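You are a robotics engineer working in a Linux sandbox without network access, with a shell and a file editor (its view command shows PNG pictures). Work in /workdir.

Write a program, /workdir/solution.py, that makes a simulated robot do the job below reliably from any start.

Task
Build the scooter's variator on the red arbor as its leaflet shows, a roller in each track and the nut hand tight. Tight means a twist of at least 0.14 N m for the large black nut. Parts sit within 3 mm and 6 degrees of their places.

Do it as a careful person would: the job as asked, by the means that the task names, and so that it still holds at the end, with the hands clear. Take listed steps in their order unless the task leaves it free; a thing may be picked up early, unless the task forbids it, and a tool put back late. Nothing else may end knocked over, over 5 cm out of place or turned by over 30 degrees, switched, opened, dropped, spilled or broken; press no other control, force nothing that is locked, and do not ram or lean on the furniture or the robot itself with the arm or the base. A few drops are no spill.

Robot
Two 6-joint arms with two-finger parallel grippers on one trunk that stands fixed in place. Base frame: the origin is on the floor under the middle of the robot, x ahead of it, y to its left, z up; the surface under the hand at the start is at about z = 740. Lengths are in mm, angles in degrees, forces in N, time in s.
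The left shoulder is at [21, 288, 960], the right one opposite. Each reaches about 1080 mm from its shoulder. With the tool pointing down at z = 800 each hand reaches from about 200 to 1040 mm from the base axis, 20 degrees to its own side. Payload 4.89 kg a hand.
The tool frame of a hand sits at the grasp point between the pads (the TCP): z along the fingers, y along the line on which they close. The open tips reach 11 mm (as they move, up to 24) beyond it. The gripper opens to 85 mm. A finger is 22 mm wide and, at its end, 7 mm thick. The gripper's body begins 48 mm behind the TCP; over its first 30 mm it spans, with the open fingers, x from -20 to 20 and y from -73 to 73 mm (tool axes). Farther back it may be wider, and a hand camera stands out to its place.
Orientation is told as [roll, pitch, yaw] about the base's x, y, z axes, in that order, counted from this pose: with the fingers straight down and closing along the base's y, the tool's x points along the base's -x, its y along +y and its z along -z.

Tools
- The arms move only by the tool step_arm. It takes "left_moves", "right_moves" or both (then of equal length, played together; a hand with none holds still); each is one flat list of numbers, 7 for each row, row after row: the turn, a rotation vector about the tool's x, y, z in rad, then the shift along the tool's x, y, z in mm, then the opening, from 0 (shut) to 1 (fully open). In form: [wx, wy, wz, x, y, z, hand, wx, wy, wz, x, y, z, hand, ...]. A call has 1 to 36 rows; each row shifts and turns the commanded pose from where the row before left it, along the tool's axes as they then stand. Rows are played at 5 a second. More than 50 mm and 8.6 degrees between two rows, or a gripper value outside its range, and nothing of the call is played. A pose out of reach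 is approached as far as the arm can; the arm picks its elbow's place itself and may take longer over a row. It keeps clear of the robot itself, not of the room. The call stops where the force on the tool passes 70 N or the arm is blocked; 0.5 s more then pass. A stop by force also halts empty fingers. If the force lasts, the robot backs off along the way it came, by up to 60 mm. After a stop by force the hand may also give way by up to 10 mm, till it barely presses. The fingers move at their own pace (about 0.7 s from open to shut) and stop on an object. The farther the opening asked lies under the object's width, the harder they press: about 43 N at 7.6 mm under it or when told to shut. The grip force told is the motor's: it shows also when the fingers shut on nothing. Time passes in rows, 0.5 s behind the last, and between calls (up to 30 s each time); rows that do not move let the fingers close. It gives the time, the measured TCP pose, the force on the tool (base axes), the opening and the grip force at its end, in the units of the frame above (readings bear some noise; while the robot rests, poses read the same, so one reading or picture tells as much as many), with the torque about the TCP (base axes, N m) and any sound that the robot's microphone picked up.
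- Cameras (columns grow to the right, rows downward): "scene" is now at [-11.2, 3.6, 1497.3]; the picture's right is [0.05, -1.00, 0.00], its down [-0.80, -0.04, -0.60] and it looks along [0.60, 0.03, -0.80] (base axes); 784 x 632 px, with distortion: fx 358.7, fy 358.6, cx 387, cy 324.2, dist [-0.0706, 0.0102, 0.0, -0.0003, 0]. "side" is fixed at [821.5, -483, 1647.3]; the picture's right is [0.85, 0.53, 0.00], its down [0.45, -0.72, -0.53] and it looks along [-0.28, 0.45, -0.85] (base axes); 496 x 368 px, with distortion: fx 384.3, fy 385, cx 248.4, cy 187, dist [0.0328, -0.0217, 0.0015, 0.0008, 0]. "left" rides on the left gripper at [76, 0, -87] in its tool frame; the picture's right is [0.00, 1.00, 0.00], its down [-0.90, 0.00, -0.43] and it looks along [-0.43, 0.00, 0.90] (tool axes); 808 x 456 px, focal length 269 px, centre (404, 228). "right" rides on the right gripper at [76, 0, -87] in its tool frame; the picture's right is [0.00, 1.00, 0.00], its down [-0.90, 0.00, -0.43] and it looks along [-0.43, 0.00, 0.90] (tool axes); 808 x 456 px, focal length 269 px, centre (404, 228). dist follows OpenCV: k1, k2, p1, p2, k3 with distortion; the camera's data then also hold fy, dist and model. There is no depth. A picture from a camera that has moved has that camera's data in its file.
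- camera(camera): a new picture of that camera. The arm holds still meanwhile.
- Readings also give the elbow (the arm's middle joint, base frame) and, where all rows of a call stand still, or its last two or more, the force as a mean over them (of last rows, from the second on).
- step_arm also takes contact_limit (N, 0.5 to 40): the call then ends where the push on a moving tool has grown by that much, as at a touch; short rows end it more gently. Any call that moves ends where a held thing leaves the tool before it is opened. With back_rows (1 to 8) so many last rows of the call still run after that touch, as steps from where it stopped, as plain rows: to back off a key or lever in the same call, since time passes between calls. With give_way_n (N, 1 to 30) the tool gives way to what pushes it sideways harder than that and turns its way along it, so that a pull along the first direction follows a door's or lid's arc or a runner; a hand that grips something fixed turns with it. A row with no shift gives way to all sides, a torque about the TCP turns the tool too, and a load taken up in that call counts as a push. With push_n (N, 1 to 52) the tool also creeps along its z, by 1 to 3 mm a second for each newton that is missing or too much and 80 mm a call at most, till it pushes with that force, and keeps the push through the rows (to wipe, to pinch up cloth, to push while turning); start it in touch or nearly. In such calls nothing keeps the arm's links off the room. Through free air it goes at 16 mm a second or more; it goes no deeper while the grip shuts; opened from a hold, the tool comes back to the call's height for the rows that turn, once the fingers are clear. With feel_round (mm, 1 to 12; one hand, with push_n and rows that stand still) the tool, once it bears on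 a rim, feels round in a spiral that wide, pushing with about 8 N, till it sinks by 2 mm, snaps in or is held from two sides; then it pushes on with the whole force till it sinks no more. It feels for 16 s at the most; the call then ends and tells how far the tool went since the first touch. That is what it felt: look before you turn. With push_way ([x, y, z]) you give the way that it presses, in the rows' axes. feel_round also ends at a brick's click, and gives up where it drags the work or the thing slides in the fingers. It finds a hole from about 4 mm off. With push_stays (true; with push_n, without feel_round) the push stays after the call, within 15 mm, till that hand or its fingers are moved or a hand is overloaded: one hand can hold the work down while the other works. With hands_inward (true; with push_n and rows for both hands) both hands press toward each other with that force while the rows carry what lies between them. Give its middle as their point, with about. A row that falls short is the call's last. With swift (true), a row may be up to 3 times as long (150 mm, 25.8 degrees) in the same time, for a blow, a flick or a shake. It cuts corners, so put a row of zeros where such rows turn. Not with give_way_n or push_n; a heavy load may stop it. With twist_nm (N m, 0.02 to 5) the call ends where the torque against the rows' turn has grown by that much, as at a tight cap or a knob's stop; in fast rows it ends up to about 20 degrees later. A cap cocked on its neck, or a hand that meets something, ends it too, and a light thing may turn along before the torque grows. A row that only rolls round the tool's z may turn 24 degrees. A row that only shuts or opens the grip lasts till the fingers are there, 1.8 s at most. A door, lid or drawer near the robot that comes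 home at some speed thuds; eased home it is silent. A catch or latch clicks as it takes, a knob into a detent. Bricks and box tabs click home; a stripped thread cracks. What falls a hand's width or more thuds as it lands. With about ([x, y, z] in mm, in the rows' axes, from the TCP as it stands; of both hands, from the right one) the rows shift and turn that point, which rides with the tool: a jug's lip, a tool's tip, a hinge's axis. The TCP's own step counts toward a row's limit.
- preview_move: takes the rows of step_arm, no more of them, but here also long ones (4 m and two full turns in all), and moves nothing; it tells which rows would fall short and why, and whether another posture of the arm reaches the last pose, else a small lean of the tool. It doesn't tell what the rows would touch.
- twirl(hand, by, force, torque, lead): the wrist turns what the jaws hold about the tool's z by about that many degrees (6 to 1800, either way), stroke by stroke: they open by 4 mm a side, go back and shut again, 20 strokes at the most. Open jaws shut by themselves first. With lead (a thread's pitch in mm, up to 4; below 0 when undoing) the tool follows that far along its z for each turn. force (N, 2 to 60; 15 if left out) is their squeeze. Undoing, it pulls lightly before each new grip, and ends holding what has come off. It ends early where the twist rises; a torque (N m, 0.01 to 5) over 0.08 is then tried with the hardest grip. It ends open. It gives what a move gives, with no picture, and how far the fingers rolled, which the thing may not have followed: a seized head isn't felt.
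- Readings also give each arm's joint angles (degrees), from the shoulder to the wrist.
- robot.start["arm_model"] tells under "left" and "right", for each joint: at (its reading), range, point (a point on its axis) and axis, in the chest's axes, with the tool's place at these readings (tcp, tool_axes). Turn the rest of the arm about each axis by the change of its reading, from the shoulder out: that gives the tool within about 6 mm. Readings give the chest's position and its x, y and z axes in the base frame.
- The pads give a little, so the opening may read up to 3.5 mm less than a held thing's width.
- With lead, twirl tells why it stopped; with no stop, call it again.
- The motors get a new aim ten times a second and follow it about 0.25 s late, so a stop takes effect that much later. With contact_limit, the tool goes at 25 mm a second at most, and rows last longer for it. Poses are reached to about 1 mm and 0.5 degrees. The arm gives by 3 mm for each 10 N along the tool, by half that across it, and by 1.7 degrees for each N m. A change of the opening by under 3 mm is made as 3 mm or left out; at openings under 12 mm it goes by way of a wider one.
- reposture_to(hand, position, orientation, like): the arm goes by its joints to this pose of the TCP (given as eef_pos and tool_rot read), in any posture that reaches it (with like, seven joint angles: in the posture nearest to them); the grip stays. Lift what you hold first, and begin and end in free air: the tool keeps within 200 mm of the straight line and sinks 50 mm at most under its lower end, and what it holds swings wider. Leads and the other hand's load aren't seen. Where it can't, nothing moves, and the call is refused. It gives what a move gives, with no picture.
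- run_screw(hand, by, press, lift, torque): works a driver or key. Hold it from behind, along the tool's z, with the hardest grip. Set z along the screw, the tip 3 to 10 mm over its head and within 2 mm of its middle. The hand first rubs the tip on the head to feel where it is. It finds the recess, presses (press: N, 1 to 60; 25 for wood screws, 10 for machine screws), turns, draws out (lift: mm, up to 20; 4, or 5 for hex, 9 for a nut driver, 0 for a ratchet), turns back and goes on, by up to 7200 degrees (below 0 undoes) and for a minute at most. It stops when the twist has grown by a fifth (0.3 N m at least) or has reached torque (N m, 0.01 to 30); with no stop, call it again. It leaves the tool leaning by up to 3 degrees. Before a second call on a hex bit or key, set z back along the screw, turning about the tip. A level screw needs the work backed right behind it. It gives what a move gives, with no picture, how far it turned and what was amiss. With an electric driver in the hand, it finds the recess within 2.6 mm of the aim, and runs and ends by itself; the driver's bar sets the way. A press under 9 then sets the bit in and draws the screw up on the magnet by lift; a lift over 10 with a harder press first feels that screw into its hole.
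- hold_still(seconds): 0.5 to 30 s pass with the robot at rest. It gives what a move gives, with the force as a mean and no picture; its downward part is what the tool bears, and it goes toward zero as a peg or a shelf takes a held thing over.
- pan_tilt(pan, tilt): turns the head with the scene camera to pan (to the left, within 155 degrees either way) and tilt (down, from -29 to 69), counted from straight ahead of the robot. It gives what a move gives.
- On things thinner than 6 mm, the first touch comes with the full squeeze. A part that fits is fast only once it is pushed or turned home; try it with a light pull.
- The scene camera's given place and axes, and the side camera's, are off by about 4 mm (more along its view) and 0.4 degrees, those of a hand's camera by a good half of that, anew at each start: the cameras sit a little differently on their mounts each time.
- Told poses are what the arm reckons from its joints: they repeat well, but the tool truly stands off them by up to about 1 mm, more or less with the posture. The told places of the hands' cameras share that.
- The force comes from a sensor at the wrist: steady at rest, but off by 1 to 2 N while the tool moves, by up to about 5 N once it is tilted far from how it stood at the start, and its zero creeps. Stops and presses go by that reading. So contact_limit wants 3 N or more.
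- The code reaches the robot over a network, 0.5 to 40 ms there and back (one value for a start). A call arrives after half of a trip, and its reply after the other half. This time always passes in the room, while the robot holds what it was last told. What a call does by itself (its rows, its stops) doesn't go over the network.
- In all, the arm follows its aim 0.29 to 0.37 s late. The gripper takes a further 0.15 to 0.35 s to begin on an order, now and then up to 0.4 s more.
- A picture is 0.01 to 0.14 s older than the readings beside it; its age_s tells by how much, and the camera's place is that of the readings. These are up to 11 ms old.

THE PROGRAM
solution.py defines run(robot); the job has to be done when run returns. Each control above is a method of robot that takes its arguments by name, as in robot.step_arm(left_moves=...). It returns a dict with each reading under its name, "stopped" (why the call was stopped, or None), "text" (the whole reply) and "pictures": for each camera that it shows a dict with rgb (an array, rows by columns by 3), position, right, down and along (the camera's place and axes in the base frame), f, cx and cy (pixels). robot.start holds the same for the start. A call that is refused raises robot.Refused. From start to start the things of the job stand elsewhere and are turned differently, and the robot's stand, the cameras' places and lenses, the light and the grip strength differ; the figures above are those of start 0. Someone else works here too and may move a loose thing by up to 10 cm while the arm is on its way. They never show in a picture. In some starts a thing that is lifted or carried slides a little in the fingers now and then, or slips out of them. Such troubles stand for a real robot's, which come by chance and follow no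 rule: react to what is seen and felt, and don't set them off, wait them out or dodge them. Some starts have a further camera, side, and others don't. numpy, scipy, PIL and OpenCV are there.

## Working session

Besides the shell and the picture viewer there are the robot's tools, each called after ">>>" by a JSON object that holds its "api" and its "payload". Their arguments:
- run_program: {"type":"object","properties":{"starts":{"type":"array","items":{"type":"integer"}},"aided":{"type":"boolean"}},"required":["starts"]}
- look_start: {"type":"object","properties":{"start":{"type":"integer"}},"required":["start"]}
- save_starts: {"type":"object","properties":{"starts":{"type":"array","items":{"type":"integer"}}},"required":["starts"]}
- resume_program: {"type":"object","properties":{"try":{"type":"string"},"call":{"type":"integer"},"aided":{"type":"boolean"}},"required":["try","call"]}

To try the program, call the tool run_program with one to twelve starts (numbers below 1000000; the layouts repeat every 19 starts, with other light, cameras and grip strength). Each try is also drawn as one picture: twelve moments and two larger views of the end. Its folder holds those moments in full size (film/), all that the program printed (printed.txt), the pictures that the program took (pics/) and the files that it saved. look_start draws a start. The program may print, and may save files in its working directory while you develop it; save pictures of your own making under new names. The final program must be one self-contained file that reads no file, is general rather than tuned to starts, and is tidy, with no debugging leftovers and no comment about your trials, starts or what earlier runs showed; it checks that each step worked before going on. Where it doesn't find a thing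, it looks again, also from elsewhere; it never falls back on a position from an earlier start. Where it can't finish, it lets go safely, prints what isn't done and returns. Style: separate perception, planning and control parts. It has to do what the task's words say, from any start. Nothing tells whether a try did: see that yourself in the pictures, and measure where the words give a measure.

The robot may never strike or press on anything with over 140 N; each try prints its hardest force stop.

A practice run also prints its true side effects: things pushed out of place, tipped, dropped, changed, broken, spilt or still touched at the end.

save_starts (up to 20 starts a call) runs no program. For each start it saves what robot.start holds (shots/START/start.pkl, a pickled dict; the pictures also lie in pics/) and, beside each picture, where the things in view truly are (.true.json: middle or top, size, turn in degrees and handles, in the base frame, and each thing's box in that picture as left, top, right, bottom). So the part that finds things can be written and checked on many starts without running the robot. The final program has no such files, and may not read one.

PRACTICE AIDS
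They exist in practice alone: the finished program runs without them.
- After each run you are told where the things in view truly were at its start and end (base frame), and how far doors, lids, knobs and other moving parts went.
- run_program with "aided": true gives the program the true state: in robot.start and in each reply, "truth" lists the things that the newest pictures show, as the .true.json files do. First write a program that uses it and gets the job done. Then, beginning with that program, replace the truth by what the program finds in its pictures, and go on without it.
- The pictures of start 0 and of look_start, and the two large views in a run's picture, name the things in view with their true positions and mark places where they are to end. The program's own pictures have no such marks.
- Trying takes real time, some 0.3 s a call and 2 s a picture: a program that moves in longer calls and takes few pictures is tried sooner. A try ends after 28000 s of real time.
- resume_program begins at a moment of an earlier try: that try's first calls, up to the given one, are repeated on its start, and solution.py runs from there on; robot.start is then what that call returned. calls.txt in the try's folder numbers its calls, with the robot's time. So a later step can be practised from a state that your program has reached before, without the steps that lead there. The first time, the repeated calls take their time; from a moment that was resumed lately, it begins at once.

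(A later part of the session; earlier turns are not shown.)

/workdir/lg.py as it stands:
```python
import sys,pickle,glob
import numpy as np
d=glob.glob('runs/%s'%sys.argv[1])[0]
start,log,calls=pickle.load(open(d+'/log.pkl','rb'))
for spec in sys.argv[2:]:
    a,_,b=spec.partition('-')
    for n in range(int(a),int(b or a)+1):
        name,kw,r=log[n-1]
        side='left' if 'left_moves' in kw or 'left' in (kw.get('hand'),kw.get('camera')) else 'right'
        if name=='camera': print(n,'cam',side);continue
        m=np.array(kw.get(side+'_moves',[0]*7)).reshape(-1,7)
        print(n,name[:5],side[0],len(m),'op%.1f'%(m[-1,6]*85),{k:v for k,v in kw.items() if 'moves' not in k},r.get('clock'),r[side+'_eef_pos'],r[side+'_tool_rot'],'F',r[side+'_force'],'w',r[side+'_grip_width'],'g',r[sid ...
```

>>> {"api": "run_program", "payload": {"starts": [119,120,121,122,123,124,125,126,127,128], "aided": true}}

```text
start 119: the program ran to its end; ended at 1780 s after 963 calls; force stops 0; side effects: none; picture: runs/035_start119/film.png
truly, at the start (base frame, mm): vaned pulley face middle [520.0, 131.0, 757.0], turned -91.0 degrees; ribbed roller cup middle [669.0, 312.0, 760.0], turned 69.0 degrees; notched ramp plate middle [682.0, 165.0, 746.0], turned 170.0 degrees; starter gear middle [848.0, 300.0, 745.0], turned 83.0 degrees; wide copper shim middle [733.0, -165.0, 760.0], turned -93.0 degrees; steel drive sleeve middle [614.0, 18.0, 765.0], turned 45.0 degrees; gold washer middle [728.0, -268.0, 760.0], turned -93.0 degrees; blue roller weight middle [555.0, -162.0, 759.0], turned -3.0 degrees; blue roller weight middle [552.0, -232.0, 759.0], turned -3.0 degrees; blue roller weight middle [549.0, -302.0, 759.0], turned -3.0 degrees; blue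 roller weight middle [605.0, -165.0, 759.0], turned -3.0 degrees; blue roller weight middle [602.0, -234.0, 759.0], turned -3.0 degrees; blue roller weight middle [599.0, -304.0, 759.0], turned -3.0 degrees; cream slide piece middle [487.0, -53.0, 749.0], turned -92.0 degrees; cream slide piece middle [807.0, -270.0, 749.0], turned 88.0 degrees; cream slide piece middle [605.0, -32.0, 759.0], turned -114.0 degrees
truly, at the end (base frame, mm): vaned pulley face middle [635.0, -11.0, 793.0], turned -92.0 degrees; ribbed roller cup middle [635.0, -10.0, 831.0], turned 26.0 degrees; notched ramp plate middle [635.0, -10.0, 847.0], turned 145.0 degrees; starter gear middle [635.0, -11.0, 858.0], turned 55.0 degrees; wide copper shim middle [635.0, -10.0, 810.0], turned -83.0 degrees; steel drive sleeve middle [635.0, -10.0, 826.0], turned 93.0 degrees; gold washer middle [635.0, -11.0, 864.0], turned -46.0 degrees; blue roller weight middle [662.0, 2.0, 831.0], turned 26.0 degrees; blue roller weight middle [611.0, 6.0, 831.0], turned 146.0 degrees; blue roller weight middle [637.0, 19.0, 831.0], turned 86.0 degrees; blue roller weight middle [609.0, -22.0, 831.0], turned -154.0 degrees; blue roller weight middle [659.0, -26.0, 831.0], turned -34.0 degrees; blue roller weight middle [633.0, -38.0, 831.0], turned -94.0 degrees; cream slide piece middle [654.0, -49.0, 846.0], turned -64.0 degrees; cream slide piece middle [659.0, 25.0, 846.0], turned 55.0 degrees; cream slide piece middle [592.0, -6.0, 846.0], turned 175.0 degrees
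The variator is built and its nut is hand tight.
calls 963 real 2328 cpu 228 {'ste': 1565, 'cam': 132, 'twi': 232} setbacks 2

start 120: the program ran to its end; ended at 1341 s after 724 calls; force stops 0; side effects: none; picture: runs/035_start120/film.png
truly, at the start (base frame, mm): vaned pulley face middle [494.0, 177.0, 757.0], turned 58.0 degrees; ribbed roller cup middle [576.0, 410.0, 760.0], turned 77.0 degrees; notched ramp plate middle [689.0, 164.0, 746.0], turned 65.0 degrees; starter gear middle [859.0, 334.0, 745.0], turned -28.0 degrees; wide copper shim middle [699.0, -145.0, 760.0], turned -93.0 degrees; steel drive sleeve middle [662.0, -41.0, 755.0], turned 121.0 degrees; gold washer middle [694.0, -248.0, 760.0], turned -93.0 degrees; blue roller weight middle [522.0, -140.0, 759.0], turned -3.0 degrees; blue roller weight middle [518.0, -210.0, 759.0], turned -3.0 degrees; blue roller weight middle [514.0, -280.0, 759.0], turned -3.0 degrees; blue roller weight middle [572.0, -143.0, 759.0], turned -3.0 degrees; blue roller weight middle [568.0, -213.0, 759.0], turned -3.0 degrees; blue roller weight middle [564.0, -283.0, 759.0], turned -3.0 degrees; cream slide piece middle [438.0, 6.0, 749.0], turned -176.0 degrees; cream slide piece middle [725.0, -8.0, 749.0], turned 125.0 degrees; cream slide piece middle [749.0, -61.0, 749.0], turned 22.0 degrees
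truly, at the end (base frame, mm): vaned pulley face middle [579.0, 35.0, 793.0], turned 47.0 degrees; ribbed roller cup middle [578.0, 35.0, 831.0], turned 28.0 degrees; notched ramp plate middle [579.0, 35.0, 847.0], turned 28.0 degrees; starter gear middle [579.0, 36.0, 858.0], turned -54.0 degrees; wide copper shim middle [579.0, 35.0, 810.0], turned -87.0 degrees; steel drive sleeve middle [578.0, 35.0, 826.0], turned 140.0 degrees; gold washer middle [579.0, 35.0, 864.0], turned 6.0 degrees; blue roller weight middle [577.0, 6.0, 831.0], turned -92.0 degrees; blue roller weight middle [602.0, 20.0, 831.0], turned -32.0 degrees; blue roller weight middle [554.0, 51.0, 831.0], turned 148.0 degrees; blue roller weight middle [552.0, 21.0, 831.0], turned -152.0 degrees; blue roller weight middle [603.0, 49.0, 831.0], turned 28.0 degrees; blue roller weight middle [580.0, 64.0, 831.0], turned 88.0 degrees; cream slide piece middle [535.0, 37.0, 846.0], turned 178.0 degrees; cream slide piece middle [601.0, 72.0, 846.0], turned 58.0 degrees; cream slide piece middle [598.0, -3.0, 846.0], turned -61.0 degrees
The variator is built and its nut is hand tight.
calls 724 real 1660 cpu 96 {'ste': 1102, 'cam': 107, 'twi': 212} setbacks 0

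start 121: the program ran to its end; ended at 1435 s after 778 calls; force stops 0; side effects: none; picture: runs/035_start121/film.png
truly, at the start (base frame, mm): vaned pulley face middle [430.0, 72.0, 757.0], turned -50.0 degrees; ribbed roller cup middle [526.0, 415.0, 760.0], turned 86.0 degrees; notched ramp plate middle [731.0, 112.0, 746.0], turned 150.0 degrees; starter gear middle [688.0, 312.0, 745.0], turned -5.0 degrees; wide copper shim middle [730.0, -184.0, 760.0], turned -94.0 degrees; steel drive sleeve middle [413.0, -230.0, 755.0], turned 70.0 degrees; gold washer middle [722.0, -287.0, 760.0], turned -94.0 degrees; blue roller weight middle [553.0, -175.0, 759.0], turned -4.0 degrees; blue roller weight middle [547.0, -245.0, 759.0], turned -4.0 degrees; blue roller weight middle [542.0, -315.0, 759.0], turned -4.0 degrees; blue roller weight middle [603.0, -179.0, 759.0], turned -4.0 degrees; blue roller weight middle [597.0, -249.0, 759.0], turned -4.0 degrees; blue roller weight middle [592.0, -319.0, 759.0], turned -4.0 degrees; cream slide piece middle [576.0, 27.0, 759.0], turned -90.0 degrees; cream slide piece middle [731.0, -108.0, 749.0], turned 103.0 degrees; cream slide piece middle [744.0, -16.0, 749.0], turned 133.0 degrees
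truly, at the end (base frame, mm): vaned pulley face middle [598.0, 2.0, 793.0], turned -47.0 degrees; ribbed roller cup middle [598.0, 2.0, 831.0], turned 30.0 degrees; notched ramp plate middle [598.0, 2.0, 847.0], turned 150.0 degrees; starter gear middle [598.0, 2.0, 858.0], turned -31.0 degrees; wide copper shim middle [598.0, 2.0, 810.0], turned -83.0 degrees; steel drive sleeve middle [598.0, 2.0, 826.0], turned 97.0 degrees; gold washer middle [598.0, 2.0, 864.0], turned -87.0 degrees; blue roller weight middle [624.0, 16.0, 831.0], turned 30.0 degrees; blue roller weight middle [599.0, -27.0, 831.0], turned -90.0 degrees; blue roller weight middle [598.0, 30.0, 831.0], turned 90.0 degrees; blue roller weight middle [573.0, -12.0, 831.0], turned -150.0 degrees; blue roller weight middle [624.0, -12.0, 831.0], turned -30.0 degrees; blue roller weight middle [573.0, 16.0, 831.0], turned 150.0 degrees; cream slide piece middle [620.0, -35.0, 846.0], turned -59.0 degrees; cream slide piece middle [620.0, 39.0, 846.0], turned 60.0 degrees; cream slide piece middle [556.0, 2.0, 846.0], turned -180.0 degrees
The variator is built and its nut is hand tight.
calls 778 real 1782 cpu 114 {'ste': 1188, 'cam': 108, 'twi': 222} setbacks 1

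start 122: the program ran to its end; ended at 1918 s after 1023 calls; force stops 0; side effects: none; picture: runs/035_start122/film.png
truly, at the start (base frame, mm): vaned pulley face middle [557.0, 226.0, 757.0], turned 11.0 degrees; ribbed roller cup middle [604.0, 403.0, 760.0], turned 159.0 degrees; notched ramp plate middle [720.0, 236.0, 746.0], turned -9.0 degrees; starter gear middle [775.0, 116.0, 745.0], turned -180.0 degrees; wide copper shim middle [674.0, -74.0, 760.0], turned -85.0 degrees; steel drive sleeve middle [692.0, -281.0, 751.0], turned 6.0 degrees; gold washer middle [683.0, -176.0, 760.0], turned -85.0 degrees; blue roller weight middle [498.0, -95.0, 759.0], turned 5.0 degrees; blue roller weight middle [504.0, -165.0, 759.0], turned 5.0 degrees; blue roller weight middle [510.0, -234.0, 759.0], turned 5.0 degrees; blue roller weight middle [547.0, -90.0, 759.0], turned 5.0 degrees; blue roller weight middle [554.0, -160.0, 759.0], turned 5.0 degrees; blue roller weight middle [560.0, -230.0, 759.0], turned 5.0 degrees; cream slide piece middle [680.0, 92.0, 759.0], turned -119.0 degrees; cream slide piece middle [489.0, -125.0, 759.0], turned -175.0 degrees; cream slide piece middle [755.0, 38.0, 749.0], turned 133.0 degrees
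truly, at the end (base frame, mm): vaned pulley face middle [644.0, 66.0, 793.0], turned 7.0 degrees; ribbed roller cup middle [643.0, 65.0, 831.0], turned 138.0 degrees; notched ramp plate middle [643.0, 66.0, 847.0], turned 17.0 degrees; starter gear middle [643.0, 67.0, 858.0], turned -177.0 degrees; wide copper shim middle [643.0, 66.0, 810.0], turned -84.0 degrees; steel drive sleeve middle [643.0, 66.0, 826.0], turned 133.0 degrees; gold washer middle [643.0, 66.0, 864.0], turned -123.0 degrees; blue roller weight middle [621.0, 84.0, 831.0], turned 138.0 degrees; blue roller weight middle [637.0, 37.0, 831.0], turned -102.0 degrees; blue roller weight middle [649.0, 94.0, 831.0], turned 78.0 degrees; blue roller weight middle [664.0, 45.0, 831.0], turned -42.0 degrees; blue roller weight middle [616.0, 57.0, 831.0], turned -162.0 degrees; blue roller weight middle [671.0, 75.0, 831.0], turned 18.0 degrees; cream slide piece middle [656.0, 25.0, 846.0], turned -73.0 degrees; cream slide piece middle [672.0, 98.0, 846.0], turned 47.0 degrees; cream slide piece middle [601.0, 75.0, 846.0], turned 168.0 degrees
The variator is built and its nut is hand tight.
calls 1023 real 2668 cpu 270 {'ste': 1819, 'cam': 137, 'twi': 191} setbacks 2

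start 123: the program ran to its end; ended at 1390 s after 746 calls; force stops 0; side effects: none; picture: runs/035_start123/film.png
truly, at the start (base frame, mm): vaned pulley face middle [442.0, 91.0, 757.0], turned 124.0 degrees; ribbed roller cup middle [555.0, 283.0, 760.0], turned 56.0 degrees; notched ramp plate middle [743.0, 114.0, 746.0], turned -170.0 degrees; starter gear middle [829.0, 277.0, 745.0], turned 73.0 degrees; wide copper shim middle [709.0, -158.0, 760.0], turned -95.0 degrees; steel drive sleeve middle [379.0, -184.0, 755.0], turned -43.0 degrees; gold washer middle [700.0, -260.0, 760.0], turned -95.0 degrees; blue roller weight middle [531.0, -147.0, 759.0], turned -5.0 degrees; blue roller weight middle [525.0, -217.0, 759.0], turned -5.0 degrees; blue roller weight middle [519.0, -287.0, 759.0], turned -5.0 degrees; blue roller weight middle [581.0, -152.0, 759.0], turned -5.0 degrees; blue roller weight middle [575.0, -221.0, 759.0], turned -5.0 degrees; blue roller weight middle [569.0, -291.0, 759.0], turned -5.0 degrees; cream slide piece middle [674.0, 109.0, 749.0], turned 94.0 degrees; cream slide piece middle [766.0, -107.0, 749.0], turned -119.0 degrees; cream slide piece middle [490.0, -61.0, 749.0], turned -141.0 degrees
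truly, at the end (base frame, mm): vaned pulley face middle [605.0, 15.0, 793.0], turned 92.0 degrees; ribbed roller cup middle [605.0, 14.0, 831.0], turned 20.0 degrees; notched ramp plate middle [605.0, 14.0, 847.0], turned 139.0 degrees; starter gear middle [605.0, 15.0, 858.0], turned 50.0 degrees; wide copper shim middle [605.0, 15.0, 810.0], turned -88.0 degrees; steel drive sleeve middle [605.0, 14.0, 826.0], turned -48.0 degrees; gold washer middle [605.0, 15.0, 864.0], turned -89.0 degrees; blue roller weight middle [600.0, -15.0, 831.0], turned -100.0 degrees; blue roller weight middle [627.0, -5.0, 831.0], turned -40.0 degrees; blue roller weight middle [583.0, 32.0, 831.0], turned 139.0 degrees; blue roller weight middle [577.0, 5.0, 831.0], turned -160.0 degrees; blue roller weight middle [632.0, 24.0, 831.0], turned 20.0 degrees; blue roller weight middle [611.0, 42.0, 831.0], turned 80.0 degrees; cream slide piece middle [633.0, 47.0, 846.0], turned 50.0 degrees; cream slide piece middle [619.0, -27.0, 846.0], turned -70.0 degrees; cream slide piece middle [562.0, 22.0, 846.0], turned 170.0 degrees
The variator is built and its nut is hand tight.
calls 746 real 1692 cpu 101 {'ste': 1139, 'cam': 103, 'twi': 209} setbacks 0

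start 124: the program ran to its end; ended at 1642 s after 933 calls; force stops 0; side effects: none; picture: runs/035_start124/film.png
truly, at the start (base frame, mm): vaned pulley face middle [737.0, 57.0, 757.0], turned 114.0 degrees; ribbed roller cup middle [469.0, 366.0, 760.0], turned 67.0 degrees; notched ramp plate middle [399.0, 106.0, 746.0], turned 22.0 degrees; starter gear middle [811.0, 319.0, 745.0], turned 135.0 degrees; wide copper shim middle [753.0, -131.0, 760.0], turned -87.0 degrees; steel drive sleeve middle [902.0, -204.0, 755.0], turned 61.0 degrees; gold washer middle [759.0, -233.0, 760.0], turned -87.0 degrees; blue roller weight middle [576.0, -146.0, 759.0], turned 3.0 degrees; blue roller weight middle [580.0, -216.0, 759.0], turned 3.0 degrees; blue roller weight middle [584.0, -286.0, 759.0], turned 3.0 degrees; blue roller weight middle [626.0, -143.0, 759.0], turned 3.0 degrees; blue roller weight middle [630.0, -213.0, 759.0], turned 3.0 degrees; blue roller weight middle [634.0, -283.0, 759.0], turned 3.0 degrees; cream slide piece middle [836.0, -212.0, 749.0], turned 177.0 degrees; cream slide piece middle [411.0, -26.0, 749.0], turned -133.0 degrees; cream slide piece middle [726.0, -282.0, 759.0], turned 169.0 degrees
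truly, at the end (base frame, mm): vaned pulley face middle [617.0, 22.0, 793.0], turned 130.0 degrees; ribbed roller cup middle [617.0, 22.0, 831.0], turned 34.0 degrees; notched ramp plate middle [616.0, 22.0, 847.0], turned 34.0 degrees; starter gear middle [617.0, 22.0, 858.0], turned 104.0 degrees; wide copper shim middle [617.0, 22.0, 810.0], turned -83.0 degrees; steel drive sleeve middle [617.0, 22.0, 826.0], turned 51.0 degrees; gold washer middle [617.0, 21.0, 864.0], turned -92.0 degrees; blue roller weight middle [643.0, 8.0, 831.0], turned -26.0 degrees; blue roller weight middle [641.0, 37.0, 831.0], turned 34.0 degrees; blue roller weight middle [591.0, 33.0, 831.0], turned 154.0 degrees; blue roller weight middle [593.0, 6.0, 831.0], turned -146.0 degrees; blue roller weight middle [614.0, 50.0, 831.0], turned -86.0 degrees; blue roller weight middle [619.0, -7.0, 831.0], turned -86.0 degrees; cream slide piece middle [641.0, -13.0, 846.0], turned -55.0 degrees; cream slide piece middle [574.0, 19.0, 846.0], turned -175.0 degrees; cream slide piece middle [636.0, 61.0, 846.0], turned 63.0 degrees
The variator is built and its nut is hand tight.
calls 933 real 2063 cpu 150 {'ste': 1349, 'cam': 141, 'twi': 259} setbacks 3

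start 125: the program ran to its end; ended at 1262 s after 726 calls; force stops 0; side effects: none; picture: runs/035_start125/film.png
truly, at the start (base frame, mm): vaned pulley face middle [587.0, 147.0, 757.0], turned 143.0 degrees; ribbed roller cup middle [659.0, 353.0, 760.0], turned 150.0 degrees; notched ramp plate middle [737.0, 206.0, 746.0], turned -88.0 degrees; starter gear middle [810.0, 370.0, 745.0], turned 69.0 degrees; wide copper shim middle [757.0, -174.0, 760.0], turned -78.0 degrees; steel drive sleeve middle [795.0, -73.0, 755.0], turned 139.0 degrees; gold washer middle [778.0, -275.0, 760.0], turned -78.0 degrees; blue roller weight middle [584.0, -214.0, 759.0], turned 12.0 degrees; blue roller weight middle [598.0, -283.0, 759.0], turned 12.0 degrees; blue roller weight middle [612.0, -352.0, 759.0], turned 12.0 degrees; blue roller weight middle [633.0, -204.0, 759.0], turned 12.0 degrees; blue roller weight middle [647.0, -273.0, 759.0], turned 12.0 degrees; blue roller weight middle [661.0, -342.0, 759.0], turned 12.0 degrees; cream slide piece middle [621.0, -67.0, 759.0], turned -18.0 degrees; cream slide piece middle [749.0, 95.0, 749.0], turned 83.0 degrees; cream slide piece middle [550.0, -117.0, 749.0], turned 144.0 degrees
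truly, at the end (base frame, mm): vaned pulley face middle [665.0, -19.0, 793.0], turned 134.0 degrees; ribbed roller cup middle [665.0, -19.0, 831.0], turned 159.0 degrees; notched ramp plate middle [665.0, -19.0, 847.0], turned -82.0 degrees; starter gear middle [666.0, -19.0, 858.0], turned 41.0 degrees; wide copper shim middle [665.0, -19.0, 810.0], turned -40.0 degrees; steel drive sleeve middle [665.0, -19.0, 826.0], turned 139.0 degrees; gold washer middle [664.0, -19.0, 864.0], turned -134.0 degrees; blue roller weight middle [642.0, -37.0, 831.0], turned -141.0 degrees; blue roller weight middle [638.0, -10.0, 831.0], turned 159.0 degrees; blue roller weight middle [660.0, 9.0, 831.0], turned 99.0 degrees; blue roller weight middle [687.0, -1.0, 831.0], turned 39.0 degrees; blue roller weight middle [692.0, -30.0, 831.0], turned -21.0 degrees; blue roller weight middle [669.0, -48.0, 831.0], turned -83.0 degrees; cream slide piece middle [692.0, -53.0, 846.0], turned -52.0 degrees; cream slide piece middle [623.0, -25.0, 846.0], turned -171.0 degrees; cream slide piece middle [681.0, 20.0, 846.0], turned 68.0 degrees
The variator is built and its nut is hand tight.
calls 726 real 1600 cpu 99 {'ste': 1058, 'cam': 99, 'twi': 204} setbacks 0

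start 126: the program ran to its end; ended at 1432 s after 810 calls; force stops 0; side effects: none; picture: runs/035_start126/film.png
truly, at the start (base frame, mm): vaned pulley face middle [501.0, 129.0, 757.0], turned 132.0 degrees; ribbed roller cup middle [634.0, 450.0, 760.0], turned 96.0 degrees; notched ramp plate middle [782.0, 237.0, 746.0], turned 20.0 degrees; starter gear middle [651.0, 237.0, 745.0], turned 13.0 degrees; wide copper shim middle [774.0, -69.0, 760.0], turned -92.0 degrees; steel drive sleeve middle [801.0, 132.0, 755.0], turned 50.0 degrees; gold washer middle [770.0, -172.0, 760.0], turned -92.0 degrees; blue roller weight middle [596.0, -68.0, 759.0], turned -2.0 degrees; blue roller weight middle [594.0, -138.0, 759.0], turned -2.0 degrees; blue roller weight middle [592.0, -208.0, 759.0], turned -2.0 degrees; blue roller weight middle [646.0, -70.0, 759.0], turned -2.0 degrees; blue roller weight middle [644.0, -140.0, 759.0], turned -2.0 degrees; blue roller weight middle [642.0, -210.0, 759.0], turned -2.0 degrees; cream slide piece middle [893.0, -202.0, 749.0], turned 16.0 degrees; cream slide piece middle [482.0, -198.0, 749.0], turned 107.0 degrees; cream slide piece middle [791.0, 72.0, 749.0], turned 89.0 degrees
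truly, at the end (base frame, mm): vaned pulley face middle [683.0, 92.0, 793.0], turned 143.0 degrees; ribbed roller cup middle [683.0, 90.0, 831.0], turned 24.0 degrees; notched ramp plate middle [683.0, 91.0, 847.0], turned 24.0 degrees; starter gear middle [683.0, 91.0, 858.0], turned 4.0 degrees; wide copper shim middle [683.0, 92.0, 810.0], turned -82.0 degrees; steel drive sleeve middle [683.0, 91.0, 826.0], turned 53.0 degrees; gold washer middle [683.0, 91.0, 864.0], turned -133.0 degrees; blue roller weight middle [660.0, 107.0, 831.0], turned 144.0 degrees; blue roller weight middle [681.0, 61.0, 831.0], turned -96.0 degrees; blue roller weight middle [686.0, 119.0, 831.0], turned 84.0 degrees; blue roller weight middle [707.0, 73.0, 831.0], turned -36.0 degrees; blue roller weight middle [656.0, 79.0, 831.0], turned -156.0 degrees; blue roller weight middle [709.0, 102.0, 831.0], turned 24.0 degrees; cream slide piece middle [708.0, 125.0, 846.0], turned 54.0 degrees; cream slide piece middle [701.0, 51.0, 846.0], turned -65.0 degrees; cream slide piece middle [640.0, 95.0, 846.0], turned 174.0 degrees
The variator is built and its nut is hand tight.
calls 810 real 1796 cpu 124 {'ste': 1140, 'cam': 113, 'twi': 241} setbacks 0

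start 127: the program ran to its end; ended at 1398 s after 791 calls; force stops 0; side effects: none; picture: runs/035_start127/film.png
truly, at the start (base frame, mm): vaned pulley face middle [571.0, 137.0, 757.0], turned -179.0 degrees; ribbed roller cup middle [549.0, 324.0, 760.0], turned -120.0 degrees; notched ramp plate middle [753.0, -2.0, 746.0], turned -173.0 degrees; starter gear middle [712.0, 212.0, 745.0], turned -75.0 degrees; wide copper shim middle [764.0, -189.0, 760.0], turned -86.0 degrees; steel drive sleeve middle [533.0, -93.0, 751.0], turned -86.0 degrees; gold washer middle [771.0, -292.0, 760.0], turned -86.0 degrees; blue roller weight middle [587.0, -206.0, 759.0], turned 4.0 degrees; blue roller weight middle [592.0, -276.0, 759.0], turned 4.0 degrees; blue roller weight middle [597.0, -346.0, 759.0], turned 4.0 degrees; blue roller weight middle [637.0, -203.0, 759.0], turned 4.0 degrees; blue roller weight middle [642.0, -272.0, 759.0], turned 4.0 degrees; blue roller weight middle [647.0, -342.0, 759.0], turned 4.0 degrees; cream slide piece middle [603.0, -230.0, 759.0], turned 4.0 degrees; cream slide piece middle [864.0, -313.0, 749.0], turned 111.0 degrees; cream slide piece middle [529.0, -380.0, 749.0], turned 156.0 degrees
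truly, at the end (base frame, mm): vaned pulley face middle [627.0, -38.0, 793.0], turned 177.0 degrees; ribbed roller cup middle [628.0, -38.0, 831.0], turned 159.0 degrees; notched ramp plate middle [627.0, -38.0, 847.0], turned 158.0 degrees; starter gear middle [626.0, -38.0, 858.0], turned -99.0 degrees; wide copper shim middle [627.0, -38.0, 810.0], turned -88.0 degrees; steel drive sleeve middle [627.0, -38.0, 826.0], turned -89.0 degrees; gold washer middle [626.0, -38.0, 864.0], turned -44.0 degrees; blue roller weight middle [605.0, -56.0, 831.0], turned 39.0 degrees; blue roller weight middle [600.0, -28.0, 831.0], turned 159.0 degrees; blue roller weight middle [632.0, -67.0, 831.0], turned -81.0 degrees; blue roller weight middle [650.0, -20.0, 831.0], turned 39.0 degrees; blue roller weight middle [655.0, -48.0, 831.0], turned -21.0 degrees; blue roller weight middle [624.0, -9.0, 831.0], turned 99.0 degrees; cream slide piece middle [585.0, -44.0, 846.0], turned -171.0 degrees; cream slide piece middle [643.0, 3.0, 846.0], turned 69.0 degrees; cream slide piece middle [654.0, -71.0, 846.0], turned -51.0 degrees
The variator is built and its nut is hand tight.
calls 791 real 1720 cpu 96 {'ste': 1180, 'cam': 105, 'twi': 216} setbacks 0

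start 128: the program ran to its end; ended at 1860 s after 969 calls; force stops 1, the hardest at 125 N; side effects: none; picture: runs/035_start128/film.png
truly, at the start (base frame, mm): vaned pulley face middle [490.0, 132.0, 757.0], turned 77.0 degrees; ribbed roller cup middle [830.0, 437.0, 760.0], turned 16.0 degrees; notched ramp plate middle [742.0, 261.0, 746.0], turned -100.0 degrees; starter gear middle [604.0, 253.0, 745.0], turned 111.0 degrees; wide copper shim middle [797.0, -33.0, 760.0], turned -83.0 degrees; steel drive sleeve middle [560.0, -170.0, 755.0], turned 112.0 degrees; gold washer middle [809.0, -135.0, 760.0], turned -83.0 degrees; blue roller weight middle [621.0, -59.0, 759.0], turned 7.0 degrees; blue roller weight middle [630.0, -129.0, 759.0], turned 7.0 degrees; blue roller weight middle [638.0, -198.0, 759.0], turned 7.0 degrees; blue roller weight middle [671.0, -53.0, 759.0], turned 7.0 degrees; blue roller weight middle [679.0, -123.0, 759.0], turned 7.0 degrees; blue roller weight middle [688.0, -192.0, 759.0], turned 7.0 degrees; cream slide piece middle [709.0, 251.0, 750.0], turned -41.0 degrees; cream slide piece middle [746.0, 16.0, 749.0], turned 160.0 degrees; cream slide piece middle [913.0, -162.0, 749.0], turned -163.0 degrees
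truly, at the end (base frame, mm): vaned pulley face middle [651.0, 111.0, 793.0], turned 55.0 degrees; ribbed roller cup middle [652.0, 110.0, 831.0], turned 37.0 degrees; notched ramp plate middle [652.0, 111.0, 847.0], turned -83.0 degrees; starter gear middle [652.0, 111.0, 858.0], turned 105.0 degrees; wide copper shim middle [652.0, 111.0, 810.0], turned -68.0 degrees; steel drive sleeve middle [652.0, 111.0, 826.0], turned 135.0 degrees; gold washer middle [651.0, 111.0, 864.0], turned -122.0 degrees; blue roller weight middle [626.0, 122.0, 831.0], turned 157.0 degrees; blue roller weight middle [655.0, 82.0, 831.0], turned -83.0 degrees; blue roller weight middle [648.0, 139.0, 831.0], turned 97.0 degrees; blue roller weight middle [679.0, 99.0, 831.0], turned -23.0 degrees; blue roller weight middle [629.0, 94.0, 831.0], turned -143.0 degrees; blue roller weight middle [676.0, 128.0, 831.0], turned 37.0 degrees; cream slide piece middle [678.0, 77.0, 846.0], turned -53.0 degrees; cream slide piece middle [609.0, 105.0, 846.0], turned -173.0 degrees; cream slide piece middle [669.0, 151.0, 846.0], turned 67.0 degrees
The variator is built and its nut is hand tight.
calls 969 real 2435 cpu 301 {'ste': 1545, 'cam': 137, 'twi': 220} setbacks 4
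```

```bash
cd /workdir && grep -n "SETBACK\|STOP" runs/035_start*/trace.txt | cut -c1-260; cat tr.sh
```

```text
runs/035_start119/trace.txt:65:#313   STOP stopped in row 2 (left hand): the held thing left the tool; the commanded pose is now the measured one
runs/035_start119/trace.txt:66:#314 SETBACK a part has slipped out of the fingers
runs/035_start119/trace.txt:142:#637   STOP stopped in row 4 (left hand): the held thing left the tool; the commanded pose is now the measured one
runs/035_start119/trace.txt:143:#638 SETBACK a part has slipped out of the fingers
runs/035_start119/trace.txt:214:#954   STOP the twist at the wrist rose to the torque asked for
runs/035_start120/trace.txt:174:#715   STOP the twist at the wrist rose to the torque asked for
runs/035_start121/trace.txt:55:#277 SETBACK the roller cup is not where it was
runs/035_start121/trace.txt:183:#769   STOP the twist at the wrist rose to the torque asked for
runs/035_start122/trace.txt:188:#811 SETBACK the slide piece does not go in
runs/035_start122/trace.txt:216:#905   STOP stopped in row 2 (right hand): the held thing left the tool; the commanded pose is now the measured one
runs/035_start122/trace.txt:217:#906 SETBACK a part has slipped out of the fingers
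runs/035_start122/trace.txt:239:#1014   STOP the twist at the wrist rose to the torque asked for
runs/035_start123/trace.txt:181:#737   STOP the twist at the wrist rose to the torque asked for
runs/035_start124/trace.txt:23:#168   STOP stopped in row 13 (right hand): the held thing left the tool; the commanded pose is now the measured one
runs/035_start124/trace.txt:24:#169 SETBACK a part has slipped out of the fingers
runs/035_start124/trace.txt:34:#258   STOP stopped in row 3 (left hand): the held thing left the tool; the commanded pose is now the measured one
runs/035_start124/trace.txt:36:#260 SETBACK the fingers did not get hold of the pulley face
runs/035_start124/trace.txt:96:#482 SETBACK the roller is not where it was
runs/035_start124/trace.txt:200:#924   STOP the twist at the wrist rose to the torque asked for
runs/035_start125/trace.txt:177:#717   STOP the twist at the wrist rose to the torque asked for
runs/035_start126/trace.txt:186:#801   STOP the twist at the wrist rose to the torque asked for
runs/035_start127/trace.txt:197:#782   STOP the twist at the wrist rose to the torque asked for
runs/035_start128/trace.txt:15:#142   STOP stopped in row 12 (left hand): the force on the tool passed its limit at 125 N (the readings are from after th
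runs/035_start128/trace.txt:16:#143 SETBACK the left arm did not get there
runs/035_start128/trace.txt:31:#237 SETBACK the pulley face is not where it was
runs/035_start128/trace.txt:49:#330   STOP stopped in row 2 (left hand): the held thing left the tool; the commanded pose is now the measured one
runs/035_start128/trace.txt:50:#331 SETBACK a part has slipped out of the fingers
runs/035_start128/trace.txt:201:#922 SETBACK the nut has slid in the fingers
runs/035_start128/trace.txt:214:#960   STOP the twist at the wrist rose to the torque asked for
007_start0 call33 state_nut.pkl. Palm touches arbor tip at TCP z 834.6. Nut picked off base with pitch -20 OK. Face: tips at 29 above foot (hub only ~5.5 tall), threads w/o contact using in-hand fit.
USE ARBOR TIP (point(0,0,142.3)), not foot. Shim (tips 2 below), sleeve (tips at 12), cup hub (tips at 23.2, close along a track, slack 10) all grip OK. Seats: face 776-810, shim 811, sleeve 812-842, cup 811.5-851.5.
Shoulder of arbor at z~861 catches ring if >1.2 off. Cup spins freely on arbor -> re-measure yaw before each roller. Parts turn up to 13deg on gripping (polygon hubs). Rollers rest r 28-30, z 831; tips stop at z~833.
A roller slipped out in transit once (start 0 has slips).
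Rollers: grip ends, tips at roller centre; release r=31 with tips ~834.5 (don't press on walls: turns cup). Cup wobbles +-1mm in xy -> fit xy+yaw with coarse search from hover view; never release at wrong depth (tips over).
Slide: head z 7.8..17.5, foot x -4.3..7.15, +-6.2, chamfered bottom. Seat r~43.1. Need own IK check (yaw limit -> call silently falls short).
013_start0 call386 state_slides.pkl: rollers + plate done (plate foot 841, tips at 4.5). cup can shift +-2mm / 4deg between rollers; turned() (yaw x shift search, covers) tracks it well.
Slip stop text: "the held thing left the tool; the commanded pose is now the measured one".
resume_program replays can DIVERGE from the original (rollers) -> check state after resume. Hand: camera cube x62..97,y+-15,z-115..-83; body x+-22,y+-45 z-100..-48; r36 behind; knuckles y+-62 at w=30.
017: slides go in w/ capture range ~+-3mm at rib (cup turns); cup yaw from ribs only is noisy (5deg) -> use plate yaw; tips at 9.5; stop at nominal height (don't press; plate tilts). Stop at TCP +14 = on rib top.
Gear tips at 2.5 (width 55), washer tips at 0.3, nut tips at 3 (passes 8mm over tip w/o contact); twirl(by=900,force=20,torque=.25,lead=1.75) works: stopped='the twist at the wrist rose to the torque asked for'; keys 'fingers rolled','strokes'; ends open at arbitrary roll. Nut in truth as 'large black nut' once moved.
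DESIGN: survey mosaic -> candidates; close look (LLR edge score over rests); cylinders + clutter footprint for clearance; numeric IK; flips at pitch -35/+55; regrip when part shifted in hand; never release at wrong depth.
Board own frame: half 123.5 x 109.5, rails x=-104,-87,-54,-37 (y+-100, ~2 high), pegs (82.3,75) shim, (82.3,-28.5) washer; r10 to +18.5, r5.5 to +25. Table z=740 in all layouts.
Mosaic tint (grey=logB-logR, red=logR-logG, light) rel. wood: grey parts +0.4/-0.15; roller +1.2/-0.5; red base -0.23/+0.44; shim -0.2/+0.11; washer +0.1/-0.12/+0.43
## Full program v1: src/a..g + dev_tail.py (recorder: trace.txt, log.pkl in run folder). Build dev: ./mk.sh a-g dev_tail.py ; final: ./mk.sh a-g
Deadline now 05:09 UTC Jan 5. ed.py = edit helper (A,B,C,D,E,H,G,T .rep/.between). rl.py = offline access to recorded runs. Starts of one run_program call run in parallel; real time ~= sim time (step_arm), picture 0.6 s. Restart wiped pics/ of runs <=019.
019 (aided): start13 complete; start0 washer slipped onto board, couldn't regrip; start1 rollers 'do not go in'.
020: washer CAN be pinched on a flat top if tips touch it (press 0..8); shim NOT with pitch 0 (rides up/lost at lift). Rings are octagon-like in collision (25.2..26.9, 28.8..30.4). lg.py RUN a-b prints calls. x_ring.py = experiment tail.
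022: 0,1,3,4 complete; 2 failed (slide could not be set upright); 13 = shim exp
022: shim on flat can't be pinched at any pitch (pad collision = box +-11, tip+0.4). Undo twirl stop: 'it has come off its thread and is still held'. Face slipped twice when gripped ~10deg off hub's corners -> regrip on flats.
Mover: once per run in ~half the starts, any loose thing (mv.py RUN lists). t20.py = flip grasp test. Ideas not done: shim recovery by dragging to a board corner / table edge.
#!/bin/bash
# tr.sh RUN from to [width] [exclude]
grep -v "${5:-feel_down\|pinch\|in_fingers\|propped  -> None}" runs/$1/trace.txt | awk -F'[# ]' "\$2>=$2 && \$2<=$3" | cut -c1-${4:-170}
```

```bash
cd /workdir; ./tr.sh 035_start128 0 240 220 zzzz; python3 lg.py 035_start128 128-146 | cut -c1-330
```

```text
#2 survey_table []
#59   find_fixtures  -> None [<arbor [651.8, 110.9, 811.2] y7.1 l0.0 s0.78> <arbor [651.5, 110.5, 811.0] y7.0 l0.0 s0.74> <board [723.7, -118.3, 752.5] y7.1 l0.0 s0.81> <face [489.0, 132.4, 756.8] y4.6 l0.0 s0.83 ~lley f
#59 do_step [face]
#65   examine [[796.2, -33.8]] -> <shim [797.7, -32.7, 759.5] y-4.7 l0.0 s0.73 ~pper shim[0.7, 0.3, -0.5] y-83 t0> 
#74   examine [[808.9, -136.5]] -> <washer [809.5, -135.2, 759.9] y-4.4 l0.0 s0.73 ~ld washer[0.5, -0.2, -0.1] y-83 t0> 
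#80   examine [[680.0, -124.0]] -> <roller [679.3, -122.7, 758.5] y6.7 l0.0 s0.71 ~er weight[0.3, 0.3, -0.5] y7 t90> 
#86   examine [[672.0, -52.0]] -> <roller [671.1, -53.2, 758.4] y7.7 l0.0 s0.70 ~er weight[0.1, -0.2, -0.6] y7 t90> 
#92   examine [[622.0, -58.0]] -> <roller [621.3, -59.6, 758.9] y4.4 l0.1 s0.66 ~er weight[0.3, -0.6, -0.1] y7 t90> 
#98   examine [[632.0, -130.0]] -> <roller [629.6, -129.1, 758.9] y7.2 l0.0 s0.69 ~er weight[-0.4, -0.1, -0.1] y7 t90> 
#104   examine [[746.0, 16.0]] -> <piece [746.3, 16.2, 748.2] y160.5 l0.1 s0.66 ~ide piece[0.3, 0.2, -0.8] y160 t0> 
#111   examine [[688.0, -194.0]] -> <roller [687.7, -192.4, 759.1] y6.9 l0.0 s0.70 ~er weight[-0.3, -0.4, 0.1] y7 t90> 
#117   examine [[640.0, -200.0]] -> <roller [638.1, -198.4, 758.9] y8.0 l0.0 s0.70 ~er weight[0.1, -0.4, -0.1] y7 t90> 
#124   examine [[916.0, -162.0]] -> <piece [913.2, -162.0, 748.4] y-162.7 l0.0 s0.55 ~ide piece[0.2, 0.0, -0.6] y-163 t0> 
#132   examine [[812.0, 70.0]] -> <nut [811.7, 70.7, 746.0] y35.7 l0.1 s0.63> 
#142   STOP stopped in row 12 (left hand): the force on the tool passed its limit at 125 N (the readings are from after th
#143 SETBACK the left arm did not get there
#151   examine [[560.0, -172.0]] -> <sleeve [560.4, -170.1, 755.0] y-0.4 l0.1 s0.74 ~ve sleeve[0.4, -0.1, 0.0] y112 t0> 
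#159   propped  -> None 
#159   examine [[708.0, -292.0]] -> None 
#167   propped  -> None 
#167   examine [[658.0, -358.0]] -> None 
#175   propped  -> None 
#175   examine [[866.0, -406.0]] -> None 
#183   propped  -> None 
#183   examine [[796.0, -410.0]] -> None 
#183 survey_table []
#223   fallen_part [plate] -> <plate [688.9, 21.2, 786.9] y-0.8 l46.8 s0.19> 
#229   examine [[706.0, 252.0]] -> <piece [709.7, 251.7, 749.9] y15.5 l97.9 s0.52 ~ide piece[0.7, 0.7, -0.1] y-41 t90> 
#237   propped  -> None 
#237   examine [[489.0, 132.4, 756.8]] -> None 
#237 SETBACK the pulley face is not where it was
#237 survey_table []
128 cam right
129 step_ r 1 op85.0 {} 213.4 [812.9, 70.3, 816.8] [-0.1, 0.2, 30.3] F [0.5, 0.0, 0.1] w 85.3 g 0.1  
130 step_ r 32 op85.0 {} 220.5 [812.6, 70.6, 879.7] [-0.3, 0.0, -120.0] F [0.2, 0.2, 0.4] w 85.3 g 0.1  
131 step_ r 1 op85.0 {} 221.4 [812.6, 70.7, 879.7] [-0.2, 0.0, -119.9] F [0.3, 0.1, 0.3] w 85.3 g 0.0  
132 cam right
133 step_ r 36 op85.0 {} 232.1 [526.1, -373.9, 1048.5] [0.1, 0.2, -29.5] F [0.6, 0.1, 0.2] w 85.3 g 0.0  
134 step_ r 13 op85.0 {} 235.4 [430.7, -519.5, 1098.5] [0.1, -0.1, 0.0] F [0.2, 0.1, 0.5] w 85.3 g 0.2  
135 step_ l 36 op85.0 {} 243.3 [907.3, 385.6, 863.3] [0.1, 21.1, 89.7] F [-1.3, 0.8, 0.6] w 85.3 g 0.0  
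136 step_ l 7 op85.0 {} 245.4 [990.1, 362.5, 816.2] [-0.6, 25.7, 104.7] F [-4.4, 1.1, 7.4] w 85.3 g 0.0  
137 step_ l 1 op85.0 {} 246.3 [990.3, 362.5, 816.1] [-0.7, 25.7, 104.7] F [-4.6, 1.0, 7.7] w 85.3 g 0.0  
138 cam left
139 step_ l 1 op85.0 {} 247.3 [989.8, 362.8, 816.6] [-0.5, 25.5, 104.8] F [-3.7, 0.6, 5.1] w 85.3 g 0.1  
140 step_ l 36 op85.0 {} 255.2 [779.6, 343.2, 885.1] [0.2, 25.4, -38.3] F [-0.1, -0.6, 1.2] w 85.3 g 0.0  
141 step_ l 36 op85.0 {} 263.1 [912.2, 327.3, 951.6] [-0.5, 24.8, -150.2] F [0.5, 0.1, 0.4] w 85.3 g 0.0  
142 step_ l 12 op85.0 {} 266.3 [972.2, 319.4, 897.9] [7.3, 28.4, -149.5] F [-10.9, 0.9, 9.2] w 81.2 g 0.1 stopped in row 12 (left hand): the force on the tool passed its limit at 125 N (the readin 
143 step_ l 6 op85.0 {'contact_limit': 20} 266.9 [971.7, 316.4, 897.8] [7.7, 28.6, -149.9] F [-8.2, -2.9, 6.2] w 85.3 g 0.1 stopped in row 1 (left hand): the force on the tool changed by as much as was asked; the c 
144 step_ l 1 op85.0 {} 268.3 [973.9, 318.9, 911.5] [7.0, 28.3, -149.7] F [-0.7, 0.8, -0.3] w 85.5 g 0.1  
145 step_ l 36 op85.0 {} 276.2 [766.9, 67.5, 930.3] [3.3, 14.0, -119.0] F [0.5, 0.1, 0.1] w 85.3 g 0.1  
146 step_ l 28 op85.0 {} 282.4 [561.5, -173.9, 807.2] [-0.4, 0.0, -89.8] F [-0.1, 0.1, 0.4] w 85.3 g 0.0  
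```

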